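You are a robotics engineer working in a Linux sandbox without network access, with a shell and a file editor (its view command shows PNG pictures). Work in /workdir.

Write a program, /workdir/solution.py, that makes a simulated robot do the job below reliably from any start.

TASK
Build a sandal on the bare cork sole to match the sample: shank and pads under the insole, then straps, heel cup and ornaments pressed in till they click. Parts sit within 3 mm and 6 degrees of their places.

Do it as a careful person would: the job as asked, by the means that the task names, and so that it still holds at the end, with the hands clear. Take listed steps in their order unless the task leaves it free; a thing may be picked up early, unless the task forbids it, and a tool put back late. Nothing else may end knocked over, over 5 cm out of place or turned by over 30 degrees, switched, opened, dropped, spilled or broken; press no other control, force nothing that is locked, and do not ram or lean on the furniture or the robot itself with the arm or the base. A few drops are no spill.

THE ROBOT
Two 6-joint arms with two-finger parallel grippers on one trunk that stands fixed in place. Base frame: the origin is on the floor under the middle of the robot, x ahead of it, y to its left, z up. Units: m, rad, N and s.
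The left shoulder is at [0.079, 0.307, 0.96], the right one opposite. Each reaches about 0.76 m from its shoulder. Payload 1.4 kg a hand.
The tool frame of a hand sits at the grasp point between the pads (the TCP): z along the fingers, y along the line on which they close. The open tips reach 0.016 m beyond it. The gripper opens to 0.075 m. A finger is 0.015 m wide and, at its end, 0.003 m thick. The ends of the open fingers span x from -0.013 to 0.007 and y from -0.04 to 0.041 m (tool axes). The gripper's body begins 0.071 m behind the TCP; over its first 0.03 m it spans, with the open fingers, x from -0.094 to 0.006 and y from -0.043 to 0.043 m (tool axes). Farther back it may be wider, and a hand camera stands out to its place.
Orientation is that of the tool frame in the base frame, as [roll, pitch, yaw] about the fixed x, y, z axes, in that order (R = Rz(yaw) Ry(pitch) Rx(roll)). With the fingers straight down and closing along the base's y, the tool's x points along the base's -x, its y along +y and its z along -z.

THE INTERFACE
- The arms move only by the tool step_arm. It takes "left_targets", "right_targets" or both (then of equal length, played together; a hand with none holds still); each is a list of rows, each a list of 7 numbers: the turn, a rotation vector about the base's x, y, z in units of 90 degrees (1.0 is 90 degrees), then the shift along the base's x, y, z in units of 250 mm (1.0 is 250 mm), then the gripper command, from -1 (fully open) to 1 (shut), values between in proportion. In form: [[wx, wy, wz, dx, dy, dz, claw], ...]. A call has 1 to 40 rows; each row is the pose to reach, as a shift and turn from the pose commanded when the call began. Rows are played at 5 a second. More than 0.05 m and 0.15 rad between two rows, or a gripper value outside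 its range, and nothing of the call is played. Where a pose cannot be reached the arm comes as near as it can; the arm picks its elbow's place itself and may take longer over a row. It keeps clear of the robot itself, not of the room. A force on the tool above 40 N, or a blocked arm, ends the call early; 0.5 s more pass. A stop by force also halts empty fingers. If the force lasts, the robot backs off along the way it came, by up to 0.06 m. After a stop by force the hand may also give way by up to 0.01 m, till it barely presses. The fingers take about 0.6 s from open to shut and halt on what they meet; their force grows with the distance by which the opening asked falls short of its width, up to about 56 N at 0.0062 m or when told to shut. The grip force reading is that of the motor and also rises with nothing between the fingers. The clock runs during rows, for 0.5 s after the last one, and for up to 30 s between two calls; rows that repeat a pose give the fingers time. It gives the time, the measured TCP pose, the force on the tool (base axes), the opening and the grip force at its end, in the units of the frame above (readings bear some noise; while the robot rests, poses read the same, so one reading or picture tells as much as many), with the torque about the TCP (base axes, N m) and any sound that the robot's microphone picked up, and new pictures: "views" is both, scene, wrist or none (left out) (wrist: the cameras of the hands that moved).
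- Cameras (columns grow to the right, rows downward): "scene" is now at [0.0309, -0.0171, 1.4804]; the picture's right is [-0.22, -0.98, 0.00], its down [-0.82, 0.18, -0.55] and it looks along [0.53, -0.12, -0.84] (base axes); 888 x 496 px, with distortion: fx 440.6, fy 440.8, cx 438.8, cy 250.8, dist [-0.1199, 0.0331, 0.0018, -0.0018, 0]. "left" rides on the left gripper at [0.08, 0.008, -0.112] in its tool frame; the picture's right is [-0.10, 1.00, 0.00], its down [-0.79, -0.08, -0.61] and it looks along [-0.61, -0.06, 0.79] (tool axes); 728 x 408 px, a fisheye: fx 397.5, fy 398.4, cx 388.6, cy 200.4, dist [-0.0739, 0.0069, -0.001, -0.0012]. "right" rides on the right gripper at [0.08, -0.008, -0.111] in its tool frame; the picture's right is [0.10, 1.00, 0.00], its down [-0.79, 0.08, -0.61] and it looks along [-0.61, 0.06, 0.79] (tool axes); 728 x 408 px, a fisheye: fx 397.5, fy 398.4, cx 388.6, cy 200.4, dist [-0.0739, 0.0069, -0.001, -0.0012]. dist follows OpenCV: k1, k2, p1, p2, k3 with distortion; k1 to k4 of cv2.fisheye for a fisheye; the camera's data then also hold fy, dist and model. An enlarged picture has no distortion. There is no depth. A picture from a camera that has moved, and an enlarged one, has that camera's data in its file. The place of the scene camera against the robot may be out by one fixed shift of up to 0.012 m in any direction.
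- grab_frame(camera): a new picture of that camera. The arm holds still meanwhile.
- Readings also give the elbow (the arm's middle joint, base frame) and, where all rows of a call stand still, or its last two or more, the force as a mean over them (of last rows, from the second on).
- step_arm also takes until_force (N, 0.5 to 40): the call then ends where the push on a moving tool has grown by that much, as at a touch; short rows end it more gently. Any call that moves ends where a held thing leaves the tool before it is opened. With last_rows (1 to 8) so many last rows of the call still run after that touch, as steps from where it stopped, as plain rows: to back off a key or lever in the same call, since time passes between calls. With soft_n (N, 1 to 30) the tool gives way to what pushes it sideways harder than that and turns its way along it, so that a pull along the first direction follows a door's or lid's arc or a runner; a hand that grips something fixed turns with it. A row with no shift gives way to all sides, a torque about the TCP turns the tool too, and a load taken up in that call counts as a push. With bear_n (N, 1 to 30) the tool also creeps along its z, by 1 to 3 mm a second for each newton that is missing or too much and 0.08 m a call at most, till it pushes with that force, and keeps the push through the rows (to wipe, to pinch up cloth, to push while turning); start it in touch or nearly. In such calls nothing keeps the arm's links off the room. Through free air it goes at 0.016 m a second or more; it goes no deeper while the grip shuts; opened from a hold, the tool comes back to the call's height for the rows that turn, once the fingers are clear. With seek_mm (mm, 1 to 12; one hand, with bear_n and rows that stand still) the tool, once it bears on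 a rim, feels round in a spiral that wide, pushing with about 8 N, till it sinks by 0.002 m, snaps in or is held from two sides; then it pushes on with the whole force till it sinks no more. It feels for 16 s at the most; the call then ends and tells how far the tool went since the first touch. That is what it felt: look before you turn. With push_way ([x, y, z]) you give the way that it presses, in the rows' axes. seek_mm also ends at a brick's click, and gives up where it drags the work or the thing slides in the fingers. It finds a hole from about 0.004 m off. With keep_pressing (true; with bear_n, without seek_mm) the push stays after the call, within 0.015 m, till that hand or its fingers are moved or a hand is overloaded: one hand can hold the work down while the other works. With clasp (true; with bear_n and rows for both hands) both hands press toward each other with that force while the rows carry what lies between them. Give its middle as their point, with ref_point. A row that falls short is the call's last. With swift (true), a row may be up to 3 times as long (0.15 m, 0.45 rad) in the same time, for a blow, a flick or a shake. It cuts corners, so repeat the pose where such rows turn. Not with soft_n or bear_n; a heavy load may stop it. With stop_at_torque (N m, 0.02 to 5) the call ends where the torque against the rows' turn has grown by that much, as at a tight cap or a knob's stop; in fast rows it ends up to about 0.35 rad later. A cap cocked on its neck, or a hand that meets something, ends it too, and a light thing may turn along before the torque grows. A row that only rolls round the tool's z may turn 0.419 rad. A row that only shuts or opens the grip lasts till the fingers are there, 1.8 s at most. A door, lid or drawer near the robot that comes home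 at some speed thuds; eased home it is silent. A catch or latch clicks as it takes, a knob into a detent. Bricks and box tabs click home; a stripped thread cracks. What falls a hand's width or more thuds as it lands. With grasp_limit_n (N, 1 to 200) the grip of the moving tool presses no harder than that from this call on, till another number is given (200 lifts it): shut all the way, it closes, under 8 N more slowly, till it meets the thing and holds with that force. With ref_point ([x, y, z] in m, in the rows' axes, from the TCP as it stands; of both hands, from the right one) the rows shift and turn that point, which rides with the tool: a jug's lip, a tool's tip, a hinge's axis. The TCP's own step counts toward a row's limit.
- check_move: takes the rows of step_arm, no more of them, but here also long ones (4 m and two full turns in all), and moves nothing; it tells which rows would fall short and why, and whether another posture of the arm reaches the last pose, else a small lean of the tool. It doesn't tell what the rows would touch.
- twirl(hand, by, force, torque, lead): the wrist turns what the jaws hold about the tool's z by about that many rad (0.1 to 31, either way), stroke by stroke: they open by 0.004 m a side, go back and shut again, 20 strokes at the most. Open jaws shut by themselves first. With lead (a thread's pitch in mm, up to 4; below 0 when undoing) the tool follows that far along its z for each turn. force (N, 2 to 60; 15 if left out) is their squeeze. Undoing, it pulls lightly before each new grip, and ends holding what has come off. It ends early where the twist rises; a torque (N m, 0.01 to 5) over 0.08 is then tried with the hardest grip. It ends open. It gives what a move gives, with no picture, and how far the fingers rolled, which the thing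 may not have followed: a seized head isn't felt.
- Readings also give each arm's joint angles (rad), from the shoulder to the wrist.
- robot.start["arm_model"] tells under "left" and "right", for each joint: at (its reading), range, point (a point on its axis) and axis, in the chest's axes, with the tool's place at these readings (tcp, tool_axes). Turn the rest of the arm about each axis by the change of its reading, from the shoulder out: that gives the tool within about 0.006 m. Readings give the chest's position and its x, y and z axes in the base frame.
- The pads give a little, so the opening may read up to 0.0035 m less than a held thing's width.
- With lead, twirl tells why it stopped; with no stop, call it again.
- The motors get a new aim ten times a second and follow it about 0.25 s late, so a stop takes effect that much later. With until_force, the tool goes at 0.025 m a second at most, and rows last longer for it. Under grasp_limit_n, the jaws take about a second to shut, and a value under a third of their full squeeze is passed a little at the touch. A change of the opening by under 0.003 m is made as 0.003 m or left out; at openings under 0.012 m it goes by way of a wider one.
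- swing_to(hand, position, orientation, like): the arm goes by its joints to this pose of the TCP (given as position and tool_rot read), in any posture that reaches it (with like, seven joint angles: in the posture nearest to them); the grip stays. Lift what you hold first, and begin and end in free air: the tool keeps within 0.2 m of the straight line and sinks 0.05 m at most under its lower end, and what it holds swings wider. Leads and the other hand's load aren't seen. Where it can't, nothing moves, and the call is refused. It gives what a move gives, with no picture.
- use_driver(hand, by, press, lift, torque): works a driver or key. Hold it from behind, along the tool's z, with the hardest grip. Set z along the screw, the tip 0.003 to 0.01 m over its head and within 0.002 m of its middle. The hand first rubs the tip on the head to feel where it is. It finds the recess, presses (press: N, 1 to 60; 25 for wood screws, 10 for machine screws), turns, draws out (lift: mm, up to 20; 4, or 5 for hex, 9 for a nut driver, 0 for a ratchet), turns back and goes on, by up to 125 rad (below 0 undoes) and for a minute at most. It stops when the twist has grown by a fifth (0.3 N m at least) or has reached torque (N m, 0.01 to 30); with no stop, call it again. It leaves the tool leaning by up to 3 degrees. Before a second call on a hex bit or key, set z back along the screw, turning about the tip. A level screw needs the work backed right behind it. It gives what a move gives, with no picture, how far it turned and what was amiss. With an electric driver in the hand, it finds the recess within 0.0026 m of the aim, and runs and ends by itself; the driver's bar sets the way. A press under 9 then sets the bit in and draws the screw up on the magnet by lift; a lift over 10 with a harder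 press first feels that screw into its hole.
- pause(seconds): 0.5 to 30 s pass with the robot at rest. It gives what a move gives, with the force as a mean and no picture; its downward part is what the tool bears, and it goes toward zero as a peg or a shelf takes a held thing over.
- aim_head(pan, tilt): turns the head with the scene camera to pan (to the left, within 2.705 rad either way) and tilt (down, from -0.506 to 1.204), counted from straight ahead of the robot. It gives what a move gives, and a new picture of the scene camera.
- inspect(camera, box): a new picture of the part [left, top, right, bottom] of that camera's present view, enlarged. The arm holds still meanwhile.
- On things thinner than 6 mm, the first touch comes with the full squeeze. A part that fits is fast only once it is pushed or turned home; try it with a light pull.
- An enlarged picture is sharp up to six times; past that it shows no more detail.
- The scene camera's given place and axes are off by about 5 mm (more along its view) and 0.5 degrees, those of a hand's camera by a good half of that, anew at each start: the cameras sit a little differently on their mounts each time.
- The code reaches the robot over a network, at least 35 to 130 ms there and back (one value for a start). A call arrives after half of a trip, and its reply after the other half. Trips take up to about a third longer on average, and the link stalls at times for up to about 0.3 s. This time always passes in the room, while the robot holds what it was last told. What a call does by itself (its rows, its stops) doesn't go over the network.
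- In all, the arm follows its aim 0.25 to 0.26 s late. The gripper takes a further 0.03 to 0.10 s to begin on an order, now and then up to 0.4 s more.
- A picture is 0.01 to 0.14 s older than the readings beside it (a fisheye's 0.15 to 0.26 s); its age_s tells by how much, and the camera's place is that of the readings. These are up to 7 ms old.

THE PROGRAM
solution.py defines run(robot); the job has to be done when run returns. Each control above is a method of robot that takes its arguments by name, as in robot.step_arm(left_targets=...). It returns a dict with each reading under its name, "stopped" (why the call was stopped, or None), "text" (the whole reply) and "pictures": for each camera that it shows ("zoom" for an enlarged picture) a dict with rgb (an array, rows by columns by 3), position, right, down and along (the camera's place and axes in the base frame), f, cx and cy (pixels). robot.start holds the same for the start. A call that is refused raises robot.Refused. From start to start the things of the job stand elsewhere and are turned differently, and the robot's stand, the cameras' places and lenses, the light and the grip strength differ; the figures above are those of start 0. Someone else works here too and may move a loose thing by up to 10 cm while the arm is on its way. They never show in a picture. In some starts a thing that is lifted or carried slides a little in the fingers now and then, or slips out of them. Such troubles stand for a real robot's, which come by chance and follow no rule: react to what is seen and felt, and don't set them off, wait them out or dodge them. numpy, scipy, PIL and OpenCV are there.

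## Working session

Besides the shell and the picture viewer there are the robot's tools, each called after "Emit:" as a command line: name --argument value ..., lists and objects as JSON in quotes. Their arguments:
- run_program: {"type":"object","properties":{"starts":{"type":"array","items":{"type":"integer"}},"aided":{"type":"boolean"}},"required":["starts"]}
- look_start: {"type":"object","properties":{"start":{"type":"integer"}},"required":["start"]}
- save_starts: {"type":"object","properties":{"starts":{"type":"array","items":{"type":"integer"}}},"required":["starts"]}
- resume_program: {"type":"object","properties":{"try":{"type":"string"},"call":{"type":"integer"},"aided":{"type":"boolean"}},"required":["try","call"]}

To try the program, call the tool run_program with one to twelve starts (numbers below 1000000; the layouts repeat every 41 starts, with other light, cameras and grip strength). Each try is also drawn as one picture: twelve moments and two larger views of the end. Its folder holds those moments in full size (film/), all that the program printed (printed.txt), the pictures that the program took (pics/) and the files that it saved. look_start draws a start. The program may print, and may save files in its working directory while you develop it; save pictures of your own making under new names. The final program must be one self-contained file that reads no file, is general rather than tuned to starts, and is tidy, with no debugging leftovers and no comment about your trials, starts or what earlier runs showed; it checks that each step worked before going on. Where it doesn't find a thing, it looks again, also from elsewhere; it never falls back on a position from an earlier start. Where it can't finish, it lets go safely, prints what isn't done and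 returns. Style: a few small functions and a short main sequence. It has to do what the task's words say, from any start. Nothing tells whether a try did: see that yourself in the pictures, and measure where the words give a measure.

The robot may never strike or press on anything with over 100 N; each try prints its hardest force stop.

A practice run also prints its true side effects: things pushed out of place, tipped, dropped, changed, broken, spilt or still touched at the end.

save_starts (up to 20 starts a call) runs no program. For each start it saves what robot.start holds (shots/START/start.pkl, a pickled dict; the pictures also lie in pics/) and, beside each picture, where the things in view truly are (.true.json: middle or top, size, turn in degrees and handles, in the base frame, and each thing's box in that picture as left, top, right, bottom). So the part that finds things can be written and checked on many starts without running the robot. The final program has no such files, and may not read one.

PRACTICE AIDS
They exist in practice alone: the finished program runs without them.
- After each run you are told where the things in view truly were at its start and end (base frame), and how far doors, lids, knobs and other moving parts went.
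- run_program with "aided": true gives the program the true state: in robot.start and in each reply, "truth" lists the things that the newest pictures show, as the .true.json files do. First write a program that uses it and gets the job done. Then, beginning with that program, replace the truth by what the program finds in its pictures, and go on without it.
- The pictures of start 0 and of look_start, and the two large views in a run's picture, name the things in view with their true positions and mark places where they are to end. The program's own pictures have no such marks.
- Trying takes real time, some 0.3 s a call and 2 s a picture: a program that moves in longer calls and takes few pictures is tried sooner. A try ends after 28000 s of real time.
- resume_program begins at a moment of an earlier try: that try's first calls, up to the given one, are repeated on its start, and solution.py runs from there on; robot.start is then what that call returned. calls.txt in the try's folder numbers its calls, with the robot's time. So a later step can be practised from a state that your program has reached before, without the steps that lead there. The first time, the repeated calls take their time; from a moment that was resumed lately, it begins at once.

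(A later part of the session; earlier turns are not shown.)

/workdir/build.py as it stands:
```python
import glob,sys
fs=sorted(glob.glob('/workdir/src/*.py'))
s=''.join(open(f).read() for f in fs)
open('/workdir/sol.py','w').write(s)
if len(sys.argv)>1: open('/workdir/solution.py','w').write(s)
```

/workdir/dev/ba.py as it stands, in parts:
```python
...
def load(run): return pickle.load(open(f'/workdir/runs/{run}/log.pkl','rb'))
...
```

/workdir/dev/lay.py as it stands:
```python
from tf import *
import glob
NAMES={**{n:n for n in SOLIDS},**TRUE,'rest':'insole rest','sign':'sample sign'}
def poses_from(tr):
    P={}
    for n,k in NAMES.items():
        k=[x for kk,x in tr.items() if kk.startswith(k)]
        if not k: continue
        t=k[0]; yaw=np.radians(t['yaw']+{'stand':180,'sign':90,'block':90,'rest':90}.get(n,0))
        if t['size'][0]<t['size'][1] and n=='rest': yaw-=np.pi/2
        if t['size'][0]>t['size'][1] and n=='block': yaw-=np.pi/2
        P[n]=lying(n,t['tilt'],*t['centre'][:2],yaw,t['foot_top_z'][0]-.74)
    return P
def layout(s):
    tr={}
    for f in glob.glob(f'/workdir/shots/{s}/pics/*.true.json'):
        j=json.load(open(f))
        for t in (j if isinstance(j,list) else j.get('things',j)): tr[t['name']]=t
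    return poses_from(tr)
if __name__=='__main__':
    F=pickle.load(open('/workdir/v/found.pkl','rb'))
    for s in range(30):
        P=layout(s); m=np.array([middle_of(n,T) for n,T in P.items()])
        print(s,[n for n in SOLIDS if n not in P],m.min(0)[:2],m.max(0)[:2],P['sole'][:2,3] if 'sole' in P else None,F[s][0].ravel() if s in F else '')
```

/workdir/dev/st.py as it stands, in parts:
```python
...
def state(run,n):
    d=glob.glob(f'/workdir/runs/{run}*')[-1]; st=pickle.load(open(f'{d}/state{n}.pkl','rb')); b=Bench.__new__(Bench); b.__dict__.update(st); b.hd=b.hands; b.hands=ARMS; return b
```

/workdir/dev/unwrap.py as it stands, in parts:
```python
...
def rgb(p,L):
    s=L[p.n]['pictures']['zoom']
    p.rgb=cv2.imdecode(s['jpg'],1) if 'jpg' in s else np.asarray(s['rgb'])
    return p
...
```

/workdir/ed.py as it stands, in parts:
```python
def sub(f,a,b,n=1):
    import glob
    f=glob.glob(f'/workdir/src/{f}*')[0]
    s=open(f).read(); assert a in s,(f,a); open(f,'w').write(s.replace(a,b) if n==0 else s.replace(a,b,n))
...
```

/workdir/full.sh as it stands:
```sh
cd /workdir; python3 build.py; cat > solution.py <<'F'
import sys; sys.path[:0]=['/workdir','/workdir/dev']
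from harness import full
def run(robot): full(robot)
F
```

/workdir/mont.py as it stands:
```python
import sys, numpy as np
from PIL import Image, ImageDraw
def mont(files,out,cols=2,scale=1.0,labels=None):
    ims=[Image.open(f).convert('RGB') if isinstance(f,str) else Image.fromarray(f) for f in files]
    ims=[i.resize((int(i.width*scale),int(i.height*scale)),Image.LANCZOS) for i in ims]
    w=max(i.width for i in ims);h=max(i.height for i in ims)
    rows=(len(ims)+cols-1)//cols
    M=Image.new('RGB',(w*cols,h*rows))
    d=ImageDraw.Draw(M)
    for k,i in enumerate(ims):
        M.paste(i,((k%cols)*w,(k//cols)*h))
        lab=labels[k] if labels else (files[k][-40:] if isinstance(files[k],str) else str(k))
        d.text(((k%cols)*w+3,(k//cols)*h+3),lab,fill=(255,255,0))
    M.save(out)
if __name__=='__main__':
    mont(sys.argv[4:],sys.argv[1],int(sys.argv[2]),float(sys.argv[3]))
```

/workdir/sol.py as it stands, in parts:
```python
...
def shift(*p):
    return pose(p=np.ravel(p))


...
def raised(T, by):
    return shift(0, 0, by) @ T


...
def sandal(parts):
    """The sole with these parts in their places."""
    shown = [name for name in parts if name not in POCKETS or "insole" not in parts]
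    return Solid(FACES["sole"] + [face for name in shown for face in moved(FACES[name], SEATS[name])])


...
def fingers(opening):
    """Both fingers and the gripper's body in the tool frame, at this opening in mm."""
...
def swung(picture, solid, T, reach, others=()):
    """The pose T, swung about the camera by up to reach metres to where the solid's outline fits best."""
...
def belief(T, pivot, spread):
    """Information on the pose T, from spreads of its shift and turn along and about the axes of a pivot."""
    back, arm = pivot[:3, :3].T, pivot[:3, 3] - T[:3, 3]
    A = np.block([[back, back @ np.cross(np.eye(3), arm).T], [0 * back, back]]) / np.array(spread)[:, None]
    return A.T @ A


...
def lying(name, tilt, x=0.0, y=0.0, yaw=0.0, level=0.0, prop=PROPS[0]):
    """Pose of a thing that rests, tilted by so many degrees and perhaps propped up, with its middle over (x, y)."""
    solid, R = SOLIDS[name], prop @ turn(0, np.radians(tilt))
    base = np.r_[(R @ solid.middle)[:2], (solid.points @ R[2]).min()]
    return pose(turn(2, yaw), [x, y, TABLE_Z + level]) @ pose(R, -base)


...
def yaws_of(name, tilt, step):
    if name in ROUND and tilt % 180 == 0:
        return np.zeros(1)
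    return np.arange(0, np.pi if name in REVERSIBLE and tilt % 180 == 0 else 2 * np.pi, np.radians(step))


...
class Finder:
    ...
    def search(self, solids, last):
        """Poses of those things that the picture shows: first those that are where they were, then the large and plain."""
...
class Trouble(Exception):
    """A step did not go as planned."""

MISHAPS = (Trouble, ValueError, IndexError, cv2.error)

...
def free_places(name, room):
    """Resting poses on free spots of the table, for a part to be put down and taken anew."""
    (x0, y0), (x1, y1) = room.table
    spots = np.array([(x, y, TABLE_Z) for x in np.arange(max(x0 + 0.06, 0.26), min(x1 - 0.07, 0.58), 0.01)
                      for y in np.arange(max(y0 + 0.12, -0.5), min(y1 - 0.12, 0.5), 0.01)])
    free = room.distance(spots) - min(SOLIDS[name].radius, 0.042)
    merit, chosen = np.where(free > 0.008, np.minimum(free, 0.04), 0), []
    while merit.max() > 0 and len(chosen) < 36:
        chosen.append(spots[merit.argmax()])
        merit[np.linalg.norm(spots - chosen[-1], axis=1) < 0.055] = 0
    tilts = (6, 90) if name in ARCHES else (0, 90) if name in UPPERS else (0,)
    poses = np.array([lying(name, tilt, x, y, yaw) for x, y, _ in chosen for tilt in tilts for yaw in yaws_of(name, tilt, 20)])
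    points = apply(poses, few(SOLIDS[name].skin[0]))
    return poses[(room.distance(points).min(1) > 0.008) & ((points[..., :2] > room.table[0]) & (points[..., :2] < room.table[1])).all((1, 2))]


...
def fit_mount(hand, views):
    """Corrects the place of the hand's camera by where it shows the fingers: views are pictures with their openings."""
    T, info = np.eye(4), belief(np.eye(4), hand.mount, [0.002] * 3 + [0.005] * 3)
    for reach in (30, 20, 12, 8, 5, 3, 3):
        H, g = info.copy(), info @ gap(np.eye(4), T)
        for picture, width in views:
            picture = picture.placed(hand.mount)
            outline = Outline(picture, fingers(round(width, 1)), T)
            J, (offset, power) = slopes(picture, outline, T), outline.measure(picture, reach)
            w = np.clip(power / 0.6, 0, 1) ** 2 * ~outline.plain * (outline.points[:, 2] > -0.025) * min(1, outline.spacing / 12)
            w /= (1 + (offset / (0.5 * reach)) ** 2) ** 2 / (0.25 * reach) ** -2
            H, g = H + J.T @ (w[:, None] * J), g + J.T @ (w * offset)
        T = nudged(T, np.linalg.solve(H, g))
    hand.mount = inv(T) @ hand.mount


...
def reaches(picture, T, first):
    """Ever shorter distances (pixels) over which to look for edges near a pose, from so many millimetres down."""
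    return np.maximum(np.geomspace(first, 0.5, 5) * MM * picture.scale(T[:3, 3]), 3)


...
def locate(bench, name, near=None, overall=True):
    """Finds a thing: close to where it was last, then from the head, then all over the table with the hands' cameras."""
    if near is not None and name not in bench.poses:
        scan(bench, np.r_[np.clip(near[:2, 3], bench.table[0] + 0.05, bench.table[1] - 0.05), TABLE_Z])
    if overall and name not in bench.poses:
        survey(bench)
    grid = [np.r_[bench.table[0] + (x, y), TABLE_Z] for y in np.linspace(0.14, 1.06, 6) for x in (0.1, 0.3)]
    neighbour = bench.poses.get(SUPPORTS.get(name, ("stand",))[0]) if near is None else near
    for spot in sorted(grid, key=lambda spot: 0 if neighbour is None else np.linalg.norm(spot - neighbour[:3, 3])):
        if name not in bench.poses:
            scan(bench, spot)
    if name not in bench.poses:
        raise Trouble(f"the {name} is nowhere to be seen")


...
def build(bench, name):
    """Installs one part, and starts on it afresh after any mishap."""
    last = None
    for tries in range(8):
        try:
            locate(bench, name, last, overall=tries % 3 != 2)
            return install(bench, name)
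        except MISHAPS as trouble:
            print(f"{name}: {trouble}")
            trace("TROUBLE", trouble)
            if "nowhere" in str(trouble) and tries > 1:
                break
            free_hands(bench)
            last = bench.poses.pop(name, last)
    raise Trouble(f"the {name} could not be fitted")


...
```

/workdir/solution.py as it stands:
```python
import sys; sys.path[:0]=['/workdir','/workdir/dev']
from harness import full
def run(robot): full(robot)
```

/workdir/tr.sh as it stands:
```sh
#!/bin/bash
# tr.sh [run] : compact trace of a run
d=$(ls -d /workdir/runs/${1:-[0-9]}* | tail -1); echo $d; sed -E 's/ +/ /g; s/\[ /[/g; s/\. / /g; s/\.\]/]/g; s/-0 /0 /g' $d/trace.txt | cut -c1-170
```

```bash
cd /workdir && cat dev/js.py dev/tp.py dev/tf.py | head -120; ls runs | tail -20
```

```text
import sys,pickle,glob; sys.path[:0]=['/workdir','/workdir/dev']
from sol import *
np.set_printoptions(precision=0,suppress=True,linewidth=200)
d=glob.glob('/workdir/runs/'+sys.argv[1]+'*')[-1]; L=pickle.load(open(d+'/log.pkl','rb')); k,a,b=map(int,sys.argv[2:5]); side=sys.argv[5]
st=pickle.load(open(f'{d}/state{k}.pkl','rb')); hd=st['hands'][side=='right']
class R: readings=dict(L[0])
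for e in L[:k+1]: R.readings.update(e)
h=Hand.__new__(Hand); h.__dict__.update({k:v for k,v in hd.items() if k!='hold'}); h.rig=R; print('lags',h.lags*1e3); h.offsets=np.zeros(6); cmd=h.forward(h.aim)
f=lambda v:' '.join(f'{x:4.0f}' for x in v*1e3)
for e in L[k+1:b+1]:
    if side+'_targets' not in e['args']: continue
    u0=h.joints; R.readings.update(e); rows=np.array(e['args'][side+'_targets'])
    aims=h.inverse(np.array([nudged(cmd,np.r_[r[3:6]*.25,r[:3]*np.pi/2]) for r in rows]))[0]; cmd=h.forward(aims[-1])
    if e['n']==a: print(u0.round(2).tolist())
    if e['n']>=a and len(rows)>2: print(e['n'],len(rows),'peak',f(aims[-2]-u0),'| last',f(aims[-1]-u0),'| moved',f(h.joints-u0))
from lay import *
class A(Arm):
    def __init__(s,side): super().__init__(side); s.joints=TUCKED.copy()
ARMS=[A('left'),A('right')]
ORDER=['shank','heel pad','forefoot pad','insole','toe strap','wide strap','instep strap','heel cup','small stud','buckle','large stud']
def full(s):
    P=layout(s); m=np.array([middle_of(n,T) for n,T in P.items()]); far=max(m[:,0].max()+.055,.6); y=(m[:,1].min()+m[:,1].max())/2
    far=max(far,P['sole'][0,3]+.2)
    for k in('block','rest','stand'):
        if k in P: P[k]=shift(0,0,-.002)@P[k]
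    return np.array([[far-.42,y-.6],[far,y+.6]]),P
def desc(a,g,T): 
    z=(T@g.T)[:3,2]; return f"{a.side[0]}{np.degrees(np.arccos(-z[2])):.0f}"
if __name__=='__main__':
  for s in map(int,sys.argv[1:]):
    tab,P=full(s); built=(); out=[]; t=time.time()
    for n in ORDER:
        if n in P:
            things=lambda:[(sandal(built) if k=='sole' else SOLIDS[k],T) for k,T in P.items() if k!=n]
            room=Room(tab,things()); seat=P['sole']@SEATS[n]
            plan=Plan(ARMS,n,seat,room); txt=''; T=P[n]
            try:
              for k in range(5):
                a,g,tool=plan.choose(T,room,0); grip=g.T; Tt=tool@inv(g.T)
                goal,done=plan.goal(a,grip,g.opening,g.final)
                txt+=(' ' if k==0 else ',')+desc(a,g,Tt)+'>'+desc(a,g,goal)[1:]; T=settled(n,goal)
                if done: break
              else: txt+=' LOOP'
            except Trouble as e: txt+=' FAIL '+str(e)[:8]
            out.append(n[:4]+txt); del P[n]
        built+=(n,)
    print(s,round(time.time()-t),'s',' | '.join(out),flush=True)
from ba import *
import time
TRUE={'sole':'cork sole','shank':'shoe shank','insole':'leather insole','small stud':'small dome stud','large stud':'large dome stud','buckle':'sandal buckle','stand':'ornament stand','block':'shank block','sample':'finished sandal'}
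def truth_of(L):
    d={}
    for e in L:
        for t in e.get('truth',[]): d[t['name']]=t
    return d
if __name__=='__main__':
  ims=[]
  for r in sys.argv[1:]:
    d,T,tr=pickle.load(open(f'/workdir/v/top_{r}.pkl','rb')); v=Picture(d,T)
    t=time.time(); tab=find_table(v); F=Finder(v,tab); im=v.rgb.copy(); sc={}
    f0=F.find
    def find(n,*a):
        x=f0(n,*a); sc[n]=x[0]; return x
    F.find=find
    P=F.search(SOLIDS,{}); out=[]; off=middle_of('sole',P['sole'])-tr['cork sole']['centre'] if 'sole' in P else 0
    for n in sum(SEARCH_ORDER,()):
        k=[x for kk,x in tr.items() if kk.startswith(TRUE.get(n,n)) or (n=='sign' and 'sign' in kk)]
        e=np.linalg.norm((middle_of(n,P[n])-k[0]['centre']-off)[:2])*1e3 if k and n in P else -1
        out.append(f"{n[:8]} {sc[n]:.2f}/{e:.0f}{'' if n in P and e<8 else ' !!'}")
        if n in P:
            for x in Outline(v,SOLIDS[n],P[n],(),400).pixels: cv2.circle(im,tuple(x.astype(int)),1,(0,255,0),-1)
    print(r,tab.ravel(),round(time.time()-t),'s',' | '.join(out))
    a=v.pixels(np.c_[tab,[.74,.74]]).astype(int); cv2.rectangle(im,tuple(a[0]),tuple(a[1]),(255,0,0),2)
    ims.append(im[100:1300])
  mont(ims,'/workdir/v/m.png',2,0.33)
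036_start1
037_start1
038_start1
039_start1
040_start1
041_start1
042_start1
043_start0
043_start2
044_start2
045_start2
046_start2
047_start3
048_start4
049_start3
050_start3
051_start4
051_start5
051_start6
051_start7
```

```bash
cd /workdir && ./tr.sh 051_start5 | awk -F'[][]' '$2>=296 && $2<=316' | cut -c1-150; ls runs/051_start5/f029* runs/051_start5/f030[0-3]*; python3 mont.py v/m.png 2 0.9 runs/051_start5/f0298_hold*.jpg runs/051_start5/f0300_hold*.jpg runs/051_start5/f0395_hold*.jpg runs/051_start5/f0393_hold*.jpg
```

```text
[296] gripped wide strap 33.599999999999994 33.900001999962086 30.6
[298] hold wide strap r q 0.96 n 569 [0.5 0 0.1 0.1 -0.6 0 ]
[300] hold wide strap r q 0.78 n 574 [-1.1 -0.2 -6.1 -0.2 5.4 0.1]
[300] sole r q 0.74 n 549 [0.3 0.4 0.8 0.2 0 0 ]
[300] aim [-0.1 0.1 -6.7 0.1 -5.2 -0.3] miss 2.9 tilt 5.5 TRUE [2.4 0.1 6.4] yaw 0.0 tilt 1
[302] hold wide strap r q 0.77 n 571 [-0.4 0 -0.2 0 0.5 0 ]
[302] sole r q 0.78 n 468 [0.1 0.1 0 -0.3 -0.1 -0.1]
[302] aim [-0.8 0.6 -5.7 -0.7 -0.3 -0.1] miss 2.1 tilt 1.0 TRUE [0.4 -0.9 5.4] yaw 0.0 tilt 6
[304] hold wide strap r q 0.78 n 570 [0 0 0 0 0 0]
[304] sole r q 0.79 n 464 [-0.2 0.3 0 0 0 0 ]
[304] aim [-0.8 0.5 -5.8 -0.8 -0.3 -0.1] miss 2.1 tilt 1.1 TRUE [0.4 0.1 5.4] yaw 0.0 tilt 6
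[306] hold wide strap r q 0.76 n 571 [0 0 -0.1 0 0.1 0 ]
[306] sole r q 0.79 n 460 [0.2 -0.1 0.2 0.1 0.1 0 ]
[306] aim [-1 0.3 -5.8 -0.8 -0.3 0.1] miss 1.8 tilt 1.1 TRUE [0.4 0.1 5.4] yaw 0.0 tilt 6
[308] hold wide strap r q 0.77 n 570 [0 0 0 0 0 -0]
[308] sole r q 0.76 n 473 [0.5 0.1 -0.2 0 -0.1 -0.1]
[308] aim [-1.6 -0.3 -5.9 -0.9 -0.2 -0.1] miss 1.0 tilt 1.1 TRUE [0.4 0.1 5.4] yaw 0.0 tilt 7
[310] hold wide strap r q 0.78 n 571 [0 0 0 0 0 0]
[310] sole r q 0.71 n 473 [0 -0.3 -0.2 0 0 0 ]
[310] aim [-1.9 -0.5 -6 -1 -0.2 -0.1] miss 0.7 tilt 1.2 TRUE [1.4 0.1 5.4] yaw 0.0 tilt 7
[311] landed [2.7 0.2 5.1 0.9 0.3 0 ]
[313] sole r q 0.75 n 477 [-2 1 -0.3 0.1 0.4 0.3]
[313] down [8 1.2 2.5 0.9 -1.2 -0.1] TRUE [4.4 1.1 2.4] yaw 0.0 tilt 2
[316] hold wide strap r q 0.79 n 569 [-4.6 -0.6 0.5 -0.6 4.9 0 ]
[316] sole r q 0.80 n 418 [1.6 -0.5 0.5 0 -0.4 -0.1]
[316] aim [2.7 -1.6 -5.9 -0.7 -5 0 ] miss 5.0 tilt 4.7 TRUE [-1.6 2.1 5.4] yaw 0.0 tilt 1
runs/051_start5/f0292_small_stud.jpg
runs/051_start5/f0292_stand.jpg
runs/051_start5/f0292_wide_strap.jpg
runs/051_start5/f0294_wide_strap.jpg
runs/051_start5/f0298_hold_wide_strap.jpg
runs/051_start5/f0300_hold_wide_strap.jpg
runs/051_start5/f0300_sole.jpg
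runs/051_start5/f0302_hold_wide_strap.jpg
runs/051_start5/f0302_sole.jpg
```

View /workdir/v/m.png

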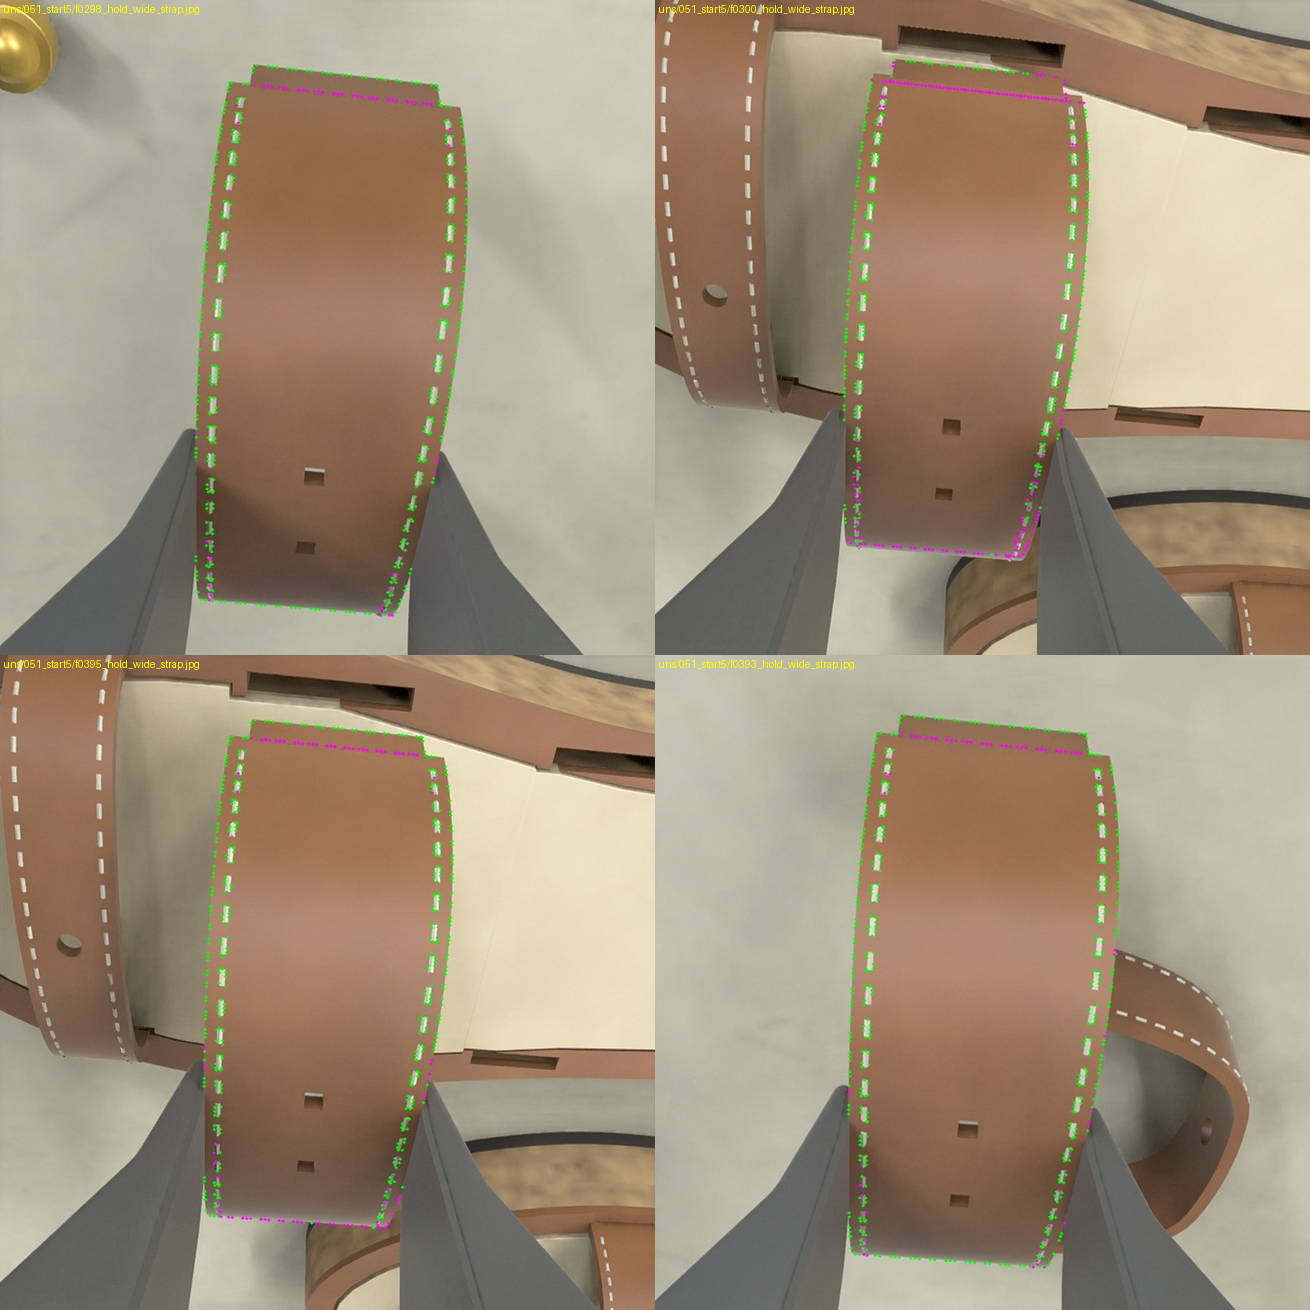

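```bash
cd /workdir && ls runs/051_start5/state*; python3 dev/js.py 051_start5 270 394 434 right 2>&1 | cut -c1-130; cat dev/st.py dev/hp.py dev/unwrap.py
```

```text
runs/051_start5/state112.pkl
runs/051_start5/state156.pkl
runs/051_start5/state215.pkl
runs/051_start5/state259.pkl
runs/051_start5/state444.pkl
runs/051_start5/state48.pkl
runs/051_start5/state488.pkl
runs/051_start5/state550.pkl
runs/051_start5/state605.pkl
runs/051_start5/state657.pkl
runs/051_start5/state701.pkl
runs/051_start5/state85.pkl
Traceback (most recent call last):
  File "/workdir/dev/js.py", line 5, in <module>
    st=pickle.load(open(f'{d}/state{k}.pkl','rb')); hd=st['hands'][side=='right']
                   ~~~~^^^^^^^^^^^^^^^^^^^^^^^^^^
FileNotFoundError: [Errno 2] No such file or directory: '/workdir/runs/051_start5/state270.pkl'
import sys,pickle,glob; sys.path[:0]=['/workdir','/workdir/dev']
from sol import *
np.set_printoptions(precision=3,suppress=True,linewidth=200)
class A(Arm):
    def __init__(s,side): super().__init__(side); s.joints=TUCKED.copy()
ARMS=[A('left'),A('right')]
def state(run,n):
    d=glob.glob(f'/workdir/runs/{run}*')[-1]; st=pickle.load(open(f'{d}/state{n}.pkl','rb')); b=Bench.__new__(Bench); b.__dict__.update(st); b.hd=b.hands; b.hands=ARMS; return b
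# offline helper: a Hand-like object from a logged reading
from st import *
from unwrap import load,rgb
class FakeRig:
    def __init__(s,r): s.readings=r; s.snaps=0
def hands(b,L,n):
    r={}
    for e in L[:n+1]: r.update({k:v for k,v in e.items() if k!='pictures'})
    out=[]
    for d in b.hd:
        h=Hand.__new__(Hand); h.__dict__.update(d); h.rig=FakeRig(r); out.append(h)
    b.hands=out; return out
import sys,pickle,glob; sys.path[:0]=['/workdir','/workdir/dev']
from sol import *
from PIL import Image
def load(run):
    d=glob.glob(f'/workdir/runs/{run}*')[-1]; F=pickle.load(open(d+'/fits.pkl','rb')); L=pickle.load(open(d+'/log.pkl','rb')); out=[]
    for n,what,pd,T,G,tool,w in F:
        p=Picture.__new__(Picture); p.__dict__.update(pd); p.blurs={}
        p.n=n; p.dir=d; out.append((n,what,p,T,G,tool,w))
    return out,L
def rgb(p,L):
    s=L[p.n]['pictures']['zoom']
    p.rgb=cv2.imdecode(s['jpg'],1) if 'jpg' in s else np.asarray(s['rgb'])
    return p
if __name__=='__main__':
    F,L=load('037'); print(L[21]['pictures']['zoom'].keys())
    ims=[]
    for n,what,p,T,G,tool,w in F:
        if n in (3,5,11,19,21,25,127,129,133,140,155,157,161) and 'strap' in what:
            name=what.replace('hold ',''); rgb(p,L)
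            line=curve(mirrored(ARCHES[name]),2000); nn=normals_of(line); out=line+1.48*nn
            s=np.r_[0,np.cumsum(np.linalg.norm(np.diff(line,axis=0),axis=1))]; s-=s[-1]/2
            S=np.arange(-80,80,0.1); x=np.interp(S,s,out[:,0]); z=np.interp(S,s,out[:,1]); W=SLOTS[name][3]/2+4; Y=np.arange(-W,W,0.1)
            P=np.stack(np.broadcast_arrays(x[None],Y[:,None],z[None]),-1)*MM
            im=sample(p.rgb,p.pixels(apply(T,P.reshape(-1,3))).reshape(P.shape[:2]+(2,)))
            nx=np.interp(S,s,nn[:,0]); nz=np.interp(S,s,nn[:,1]); eye=(inv(T)@p.T)[:3,3]/MM
            im[:,((eye[0]-x)*nx+(eye[2]-z)*nz)<0]//=4
            for k in range(0,1600,100): im[:6,k]=(0,255,0)
            cv2.putText(im,str(n),(3,30),0,1,(255,255,0)); ims.append(im[:70] if 0 else np.r_[im[:60],im[-60:]])
    cv2.imwrite('/workdir/v/m.png',np.concatenate(ims)[...,::-1])
```

```bash
cd /workdir && python3 dev/js.py 051_start5 259 394 434 right 2>&1 | cut -c1-130
```

```text
lags [[ -6. -18.  -9.  -2.  -9.  -5.]
 [  4.  12.   1.   6.   9.   7.]]
[-0.21, 0.35, 2.05, 0.59, -0.05, 0.18]
394 13 peak  865 -299   59  468    8 1087 | last  866 -315   39  491    5 1087 | moved  611  435 -796  356  -24  245
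396 4 peak  269 -760  856  102   17  844 | last  261 -748  865   94   28  842 | moved    3    1   44  -46   -3    0
398 4 peak  270 -766  807  151   13  847 | last  262 -754  817  142   25  846 | moved    2   -3   -0   -8   -7   -0
400 4 peak  260 -748  819  160   27  856 | last  260 -748  819  152   30  849 | moved   -0   -1    1    1   -3    2
402 4 peak  261 -747  819  160   37  841 | last  260 -748  818  153   33  846 | moved   -1    1   -1    8    0   -1
404 4 peak  259 -749  819  136   32  847 | last  259 -748  819  143   33  847 | moved    0    0   -0   -7   -1   -0
406 10 peak  258 -716  844  120   40  845 | last  259 -734  831  136   36  846 | moved    1    2   -2    3    1    1
407 4 peak  256 -708  869  107   47  844 | last  256 -708  869  107   47  844 | moved   -1    5   -2    2   -1    1
409 3 peak  259 -748  826  141   35  847 | last  259 -748  826  141   35  847 | moved    2   -2   -1    2    1    0
410 6 peak  252 -772  819  151   23  840 | last  257 -754  825  142   32  846 | moved    0   -9   10  -11    0   -1
412 4 peak  260 -746  816  160   35  850 | last  260 -746  815  155   33  848 | moved   -1   -1    0    6    1    0
414 4 peak  258 -747  813  143   26  849 | last  259 -746  814  147   31  847 | moved    1    1   -1   -9   -1    0
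416 4 peak  260 -746  815  165   32  848 | last  260 -746  815  160   33  848 | moved   -2    1   -4   13    0   -1
418 4 peak  257 -747  815  144   26  846 | last  258 -747  816  146   31  846 | moved   -1   -0   -6    1   -0   -0
420 11 peak  255 -710  847  114   40  843 | last  256 -727  834  129   36  844 | moved   -0   12   -9    0   -0    1
421 4 peak  252 -715  882   99   48  838 | last  252 -715  882   99   48  838 | moved   -3    2    1   -3    2   -1
423 3 peak  252 -751  829  136   31  840 | last  252 -751  829  136   31  840 | moved    1   -1   -2    2    0   -0
424 6 peak  267 -773  816  168   22  853 | last  258 -760  826  149   29  845 | moved    1   -3    1    5    1    0
426 11 peak  255 -717  854  109   38  842 | last  255 -736  840  126   34  843 | moved    0    7   -5    2    1   -0
427 4 peak  253 -719  884   95   42  840 | last  253 -719  884   95   42  840 | moved    0    0    4   -4   -1    0
429 3 peak  256 -753  831  136   31  843 | last  256 -753  831  136   31  843 | moved    1   -3    1   -1    0   -0
430 6 peak  248 -778  816  163   31  843 | last  255 -757  826  145   30  844 | moved    1   -5    2    2    1    0
432 4 peak  257 -753  826  150   36  847 | last  256 -752  825  147   32  845 | moved   -1    0   -1    4    0    0
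434 11 peak  254 -717  854  110   40  842 | last  255 -736  840  127   35  843 | moved   -1   15   -1   -1   -0    0
```

```bash
cd /workdir && cat > dev/t_hold.py <<'F'
from hp import *
np.set_printoptions(precision=1,suppress=True)
U=np.array([1e3]*3+[57.3]*3)
F,L=load('051_start5'); b=state('051_start5',259)
f=[x for x in F if x[0]==300 and x[1].startswith('hold')][0]
n,what,p,T1,T,tool,w=f; rgb(p,L); name='wide strap'
others=[(sandal(b.built),b.poses['sole']),(fingers(round(w,1)),tool)]; pads=tool@shift(0,0,0.012)
spread=(0.001, 0.0003, 0.001, 0.01, 0.03, 0.01)
def fine(g): return Fit([(p, others)], CLOSE_UP[name], g, belief(g, pads, spread), reaches(p, tool, 2), count=800)
print('tool z',tool[:3,2])
for d in range(0,11):
    t=time.time() if 0 else 0
    f=fine(raised(T,-d*MM)); print(d,round(f.quality,2),gap(f.T,T)*U)
for sp in ((0.004, 0.0005, 0.004, 0.04, 0.15, 0.04),(0.004, 0.0005, 0.004, 0.01, 0.01, 0.01)):
  for reach in (0.002,0.012):
    r=Fit([(p, others)], SOLIDS[name], T, belief(T,pads,sp), reaches(p, tool, 5),swung(p, SOLIDS[name], T, reach, others[-1:])); f=fine(r.T)
    print(sp[4],reach,round(r.quality,2),gap(r.T,T)*U,round(f.quality,2),gap(f.T,T)*U)
F
cd dev && python3 t_hold.py; grep -h "hold " ../runs/05[01]*/trace.txt ../runs/04[3-8]*/trace.txt | python3 -c "
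import sys,re
for l in sys.stdin:
    m=re.search(r'\[(\d+)\] hold (.*) [lr] q (\S+) n (\d+) \[(.*)\]',l); v=[float(x) for x in m[5].split()]
    if max(map(abs,v[:3]))>2.5: print(l.strip())
" | sed -E 's/ +/ /g' | head -30
```

```text
tool z [ 0.2  0.  -1. ]
0 0.77 [-1.1 -0.2 -6.1 -0.3  5.4  0. ]
1 0.81 [-0.6 -0.2 -5.8 -0.2  4.7  0.1]
2 0.77 [-1.1 -0.2 -6.2 -0.2  5.5  0.1]
3 0.88 [ 0.8 -0.2 -5.8 -0.2 -1.   0.1]
4 0.88 [ 0.8 -0.2 -5.8 -0.2 -1.   0.1]
5 0.88 [ 0.8 -0.2 -5.8 -0.2 -1.   0.1]
6 0.88 [ 0.8 -0.2 -5.8 -0.2 -1.   0.1]
7 0.89 [ 0.8 -0.2 -5.8 -0.2 -1.   0.1]
8 0.89 [ 0.8 -0.2 -5.9 -0.2 -1.   0.1]
9 0.89 [ 0.8 -0.2 -5.9 -0.2 -1.   0.1]
10 0.71 [-0.2  0.4 -6.4  0.5 -4.3  0.2]
0.15 0.002 0.76 [ 0.8 -0.  -5.4 -0.  -1.3  0.2] 0.89 [ 0.8 -0.2 -5.8 -0.2 -1.   0.1]
0.15 0.012 0.75 [ 0.8 -0.  -5.4 -0.  -1.3  0.2] 0.88 [ 0.8 -0.2 -5.8 -0.2 -1.   0.1]
0.01 0.002 0.75 [ 0.6 -0.  -5.4 -0.  -0.8  0.2] 0.88 [ 0.8 -0.2 -5.8 -0.2 -1.   0.1]
0.01 0.012 0.76 [ 0.6 -0.  -5.4 -0.  -0.8  0.2] 0.88 [ 0.8 -0.2 -5.8 -0.2 -1.   0.1]
[122] hold forefoot pad l q 0.91 n 697 [-0.4 -3.2 -2.8 -2.8 0.2 -0.1]
[141] hold forefoot pad r q 0.90 n 703 [ 1.8 0.1 -3. -0.2 -2.5 -0.4]
[168] hold insole l q 0.86 n 648 [ 0.6 -4.1 -0.1 -0.1 -0.2 4.6]
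[226] hold toe strap r q 0.69 n 606 [ 3.1 4.3 -0.1 -0.9 0.3 1.9]
[300] hold wide strap r q 0.78 n 574 [-1.1 -0.2 -6.1 -0.2 5.4 0.1]
[316] hold wide strap r q 0.79 n 569 [-4.6 -0.6 0.5 -0.6 4.9 -0. ]
[358] hold wide strap r q 0.79 n 566 [-3.9 -0.2 -0.1 -0.2 4.4 0.1]
[469] hold instep strap r q 0.88 n 557 [ 0.2 1.1 -4.2 0.8 -0.2 0.1]
[80] hold heel pad l q 0.89 n 723 [ 0.5 1.3 -2.6 3.8 -0. 2.6]
[107] hold forefoot pad l q 0.89 n 684 [ 3.1 -0.3 -2.7 -0.2 -2.4 0.3]
[220] hold toe strap r q 0.92 n 606 [ 2.8 -1.4 -0.8 -1.4 -0.5 -5.1]
[113] hold heel pad l q 0.91 n 763 [ 4.8 -1.9 -0.2 -0.5 -0.4 -1. ]
[144] hold forefoot pad l q 0.90 n 705 [ 2.6 -1.8 -1.8 -0.7 -1.3 0.2]
[162] hold forefoot pad r q 0.91 n 722 [ 4.4 1.8 -1.9 1. -1.2 -0.3]
[118] hold forefoot pad l q 0.91 n 698 [ 3.4 2.8 -2.3 1.2 -1.1 0.2]
[186] hold forefoot pad l q 0.93 n 757 [-0.4 0.1 -5.1 3. 10.9 0.2]
[214] hold forefoot pad r q 0.89 n 694 [ 2. -0.7 -2.9 -1.1 -2.3 -0.5]
[88] hold heel pad l q 0.85 n 750 [ 2.8 1. -0.6 1.1 -0.4 -0.3]
[113] hold forefoot pad l q 0.90 n 683 [ 2.6 -0.6 -3.4 -0.2 -2.3 0.5]
[208] hold toe strap r q 0.81 n 616 [-0.2 4.8 0.7 0.2 0.9 -5.4]
[228] hold toe strap l q 0.88 n 591 [-0.9 -3.5 -0.2 -3.1 -2.1 -0.3]
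```

```bash
cd /workdir && python3 build.py && cd dev && (python3 tp.py $(seq 0 29) > /tmp/tp.txt 2>&1 &) ; python3 tf.py 0 1 2 3 4 5 6 7 8 9 2>&1 | cut -c1-330
```

```text
0 [ 0.384 -0.732  0.804  0.468] 21 s sole 0.96/0 | sample 0.89/-1 | insole 0.99/3 | buckle 0.78/2 | shank 0.79/3 | heel pad 0.97/8 | forefoot 0.95/4 | sign 0.69/-1 | stand 0.94/5 | heel cup 0.94/0 | toe stra 0.93/2 | wide str 0.92/1 | instep s 0.94/4 | large st 0.95/1 | small st 0.87/0
1 [ 0.272 -0.628  0.692  0.572] 18 s sole 0.97/0 | sample 0.83/-1 | insole 0.99/3 | buckle 0.74/4 | shank 0.98/2 | heel pad 0.96/4 | forefoot 0.94/1 | sign 0.67/0 | stand 0.93/5 | heel cup 0.85/2 | toe stra 0.95/1 | wide str 0.94/2 | instep s 0.80/4 | large st 0.98/3 | small st 0.96/2
2 [ 0.268 -0.596  0.688  0.604] 19 s sole 0.97/0 | sample 0.85/1 | insole 0.99/3 | buckle 0.74/5 | shank 0.80/3 | heel pad 0.96/6 | forefoot 0.95/4 | sign 0.68/1 | stand 0.73/3 | heel cup 0.82/7 | toe stra 0.90/2 | wide str 0.95/2 | instep s 0.95/5 | large st 0.94/4 | small st 0.90/7
3 [ 0.268 -0.46   0.688  0.74 ] 16 s sole 0.96/0 | sample 0.84/0 | insole 0.96/2 | buckle 0.76/3 | shank 0.79/3 | heel pad 0.97/3 | forefoot 0.95/3 | sign 0.69/2 | stand 0.96/3 | heel cup 0.88/2 | toe stra 0.94/1 | wide str 0.94/1 | instep s 0.93/4 | large st 0.96/2 | small st 0.68/6
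4 [ 0.28  -0.484  0.7    0.716] 16 s sole 0.95/0 | sample 0.68/4 | insole 0.97/6 | buckle 0.74/5 | shank 0.60/9 !! | heel pad 0.98/7 | forefoot 0.96/4 | sign 0.78/-1 | stand 0.05/-1 !! | heel cup 0.87/2 | toe stra 0.96/3 | wide str 0.95/3 | instep s 0.97/1 | large st 0.96/5 | small st 0.75/4
5 [ 0.276 -0.692  0.696  0.508] 17 s sole 0.97/0 | sample 0.85/1 | insole 0.98/2 | buckle 0.66/3 | shank 0.90/1 | heel pad 0.96/1 | forefoot 0.95/3 | sign 0.47/113 !! | stand 0.06/-1 !! | heel cup 0.76/2 | toe stra 0.85/1 | wide str 0.99/4 | instep s 0.95/2 | large st 0.97/4 | small st 0.71/3
6 [ 0.276 -0.332  0.696  0.868] 17 s sole 0.96/0 | sample 0.82/-1 | insole 0.66/7 | buckle 0.74/2 | shank 0.60/6 | heel pad 0.97/3 | forefoot 0.96/3 | sign 0.69/-1 | stand 0.97/2 | heel cup 0.81/2 | toe stra 0.90/0 | wide str 0.84/1 | instep s 0.92/3 | large st 0.95/1 | small st 0.70/1
7 [ 0.244 -0.52   0.664  0.68 ] 18 s sole 0.91/0 | sample 0.66/2 | insole 0.02/-1 !! | buckle 0.38/-1 !! | shank 0.02/-1 !! | heel pad 0.62/5 | forefoot 0.95/2 | sign 0.00/-1 !! | stand 0.60/7 | heel cup 0.63/5 | toe stra 0.87/5 | wide str 0.71/9 !! | instep s 0.72/8 !! | large st 0.03/-1 !! | small st 0.68/6
8 [ 0.18  -0.688  0.6    0.512] 14 s sole 0.95/0 | sample 0.84/-1 | insole 0.99/2 | buckle 0.73/6 | shank 0.84/5 | heel pad 0.95/1 | forefoot 0.95/4 | sign 0.66/2 | stand 0.90/3 | heel cup 0.97/2 | toe stra 0.93/1 | wide str 0.88/2 | instep s 0.98/2 | large st 0.96/3 | small st 0.94/3
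9 [ 0.316 -0.584  0.736  0.616] 15 s sole 0.98/0 | sample 0.95/1 | insole 0.97/4 | buckle 0.70/3 | shank 0.88/3 | heel pad 0.97/1 | forefoot 0.96/3 | sign 0.69/2 | stand 0.96/3 | heel cup 0.96/1 | toe stra 0.98/1 | wide str 0.97/1 | instep s 0.96/2 | large st 0.98/3 | small st 0.80/2
```

```bash
cd /workdir && cat ed.py && python3 - <<'F'
from ed import *
sub('70',"w /= (1 + (offset / (0.5 * reach)) ** 2) ** 2 / (0.25 * reach) ** -2","w /= ((1 + (offset / (0.5 * reach)) ** 2) * 0.25 * reach) ** 2")
sub('50','''MISHAPS = (''','''class Missing(Trouble):
    """A thing was looked for everywhere in vain."""


MISHAPS = (''')
sub('90','raise Trouble(f"the {name} is nowhere to be seen")','raise Missing(f"the {name} is nowhere to be seen")')
sub('90','if "nowhere" in str(trouble) and tries > 1:','if isinstance(trouble, Missing) and tries > 1:')
sub('60','''    poses = np.array([lying(name, tilt, x, y, yaw) for x, y, _ in chosen for tilt in tilts for yaw in yaws_of(name, tilt, 20)])
''','''    poses = [lying(name, tilt, x, y, yaw) for x, y, _ in chosen for tilt in tilts for yaw in yaws_of(name, tilt, 20)]
    poses = np.reshape(poses, (-1, 4, 4))
''')
F
./full.sh; cat /tmp/tp.txt | cut -c1-260
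```

```text
def sub(f,a,b,n=1):
    import glob
    f=glob.glob(f'/workdir/src/{f}*')[0]
    s=open(f).read(); assert a in s,(f,a); open(f,'w').write(s.replace(a,b) if n==0 else s.replace(a,b,n))
def between(f,a,b,new):
    import glob
    f=glob.glob(f'/workdir/src/{f}*')[0]
    s=open(f).read(); i=s.index(a); j=s.index(b,i+1) if b else len(s); open(f,'w').write(s[:i]+new+s[j:])
0 16 s shan l30>30,r40>40 | heel l50>50 | fore l40>40,r20>20 | inso r40>40 | toe  r15>15,r51>40,r20>20 | wide l47>38,r30>30 | inst r3>3,r43>41,r30>30 | heel r45>45,r30>30 | smal r25>25 | buck r50>50 | larg r35>35
1 14 s shan l30>30 | heel l35>35 | fore l30>30 | inso l20>20 | toe  r51>40,r10>10 | wide r0>0,r47>38,r20>20 | inst r43>41,r20>20 | heel r0>0,r45>45,l20>20 | smal r10>10 | buck r30>30 | larg r25>25
2 14 s shan l30>30 | heel l15>15 | fore l30>30 | inso l20>20 | toe  r51>40,r10>10 | wide r47>38,r20>20 | inst r30>54,r30>30 | heel r45>45,l20>20 | smal r10>10 | buck r20>20 | larg r25>25
3 11 s shan l0>0 | heel l10>10 | fore l50>50 | inso l0>0 | toe  l1>1,l51>40,l10>10 | wide l47>38,l10>10 | inst r43>41,l10>10 | heel r45>45,l0>0 | smal r35>35 | buck r50>50 | larg l15>15
4 13 s shan l0>0 | heel l30>30 | fore l10>10 | inso l0>0 | toe  r1>1,l51>40,l20>20 | wide r47>38,l10>10 | inst r30>30,r43>41,l10>10 | heel r45>45,l10>10 | smal l20>20 | buck r40>40 | larg r45>45
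5 12 s shan l30>30 | heel l20>20 | fore l0>0,r10>10 | inso r30>30 | toe  r51>40,r10>10 | wide r15>15,r47>38,r10>10 | inst r30>54,r20>20 | heel r15>15,r45>45,l20>20 | smal r5>5 | buck r30>30 | larg r15>15
6 11 s shan l0>0 | heel l10>10 | fore l10>10 | inso l0>0 | toe  r51>40,l10>10 | wide l47>37,l10>10 | inst r2>2,l43>41,l10>10 | heel l15>15,l45>45,l0>0 | smal l45>45 | buck l20>20 | larg l30>30
7 11 s shan l10>10 | heel l30>30 | fore l20>20 | inso l10>10 | toe  l2>2,l51>40,l20>20 | wide r47>38,l20>20 | inst r47>38,l10>10 | heel r0>0,r45>45,l0>0 | smal l20>20 | buck r40>40 | larg l40>40
8 10 s shan l20>20 | heel r10>10 | fore l40>40 | inso l20>20 | toe  r0>0,r51>40,r10>10 | wide r10>10 | inst r30>55,r0>0 | heel r0>0,r45>45,r0>0 | smal r5>5 | buck r20>20 | larg r5>5
9 11 s shan l30>30 | heel l40>40 | fore l40>40 | inso l20>20 | toe  l1>1,r51>40,r30>30 | wide r53>36,r40>40 | inst r1>1,l43>41,l30>30 | heel r45>45,l10>10 | smal r30>30 | buck r40>40 | larg r40>40
10 12 s shan l10>10 | heel l30>30 | fore l30>30 | inso l10>10 | toe  r1>1,r51>40,r0>0 | wide r15>15,r47>38,r0>0 | inst r1>1,r43>41,r10>10 | heel r45>45,l0>0 | smal r0>0 | buck r10>10 | larg r5>5
11 13 s shan l30>30 | heel l20>20 | fore l30>30,r10>10 | inso l30>30 | toe  r1>1,r51>40,r10>10 | wide r30>30,l47>38,r10>10 | inst r0>0,r43>41,r20>20 | heel r45>45,l20>20 | smal r5>5 | buck r30>30 | larg r35>35
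12 10 s shan l27>27,r0>0 | heel l40>40 | fore l0>0 | inso l20>20 | toe  l51>40,l0>0 | wide r47>38,r10>10 | inst r43>41,r10>10 | heel r15>15,r45>45,r0>0 | larg r10>10
13 12 s shan l20>20 | heel l15>15 | fore l30>30 | inso l10>10 | toe  r3>3,r51>40,r10>10 | wide l47>38,r20>20 | inst r47>37,l20>20 | heel r45>45,l0>0 | smal r10>10 | buck r20>20 | larg l25>25
14 11 s shan l0>0 | heel l15>15 | fore l10>10 | inso l0>0 | toe  r3>3,r51>40,r0>0 | wide r1>1,r47>38,r10>10 | inst r30>54,l0>0 | heel r45>45,l0>0 | smal r5>5 | buck r20>20 | larg r20>20
```

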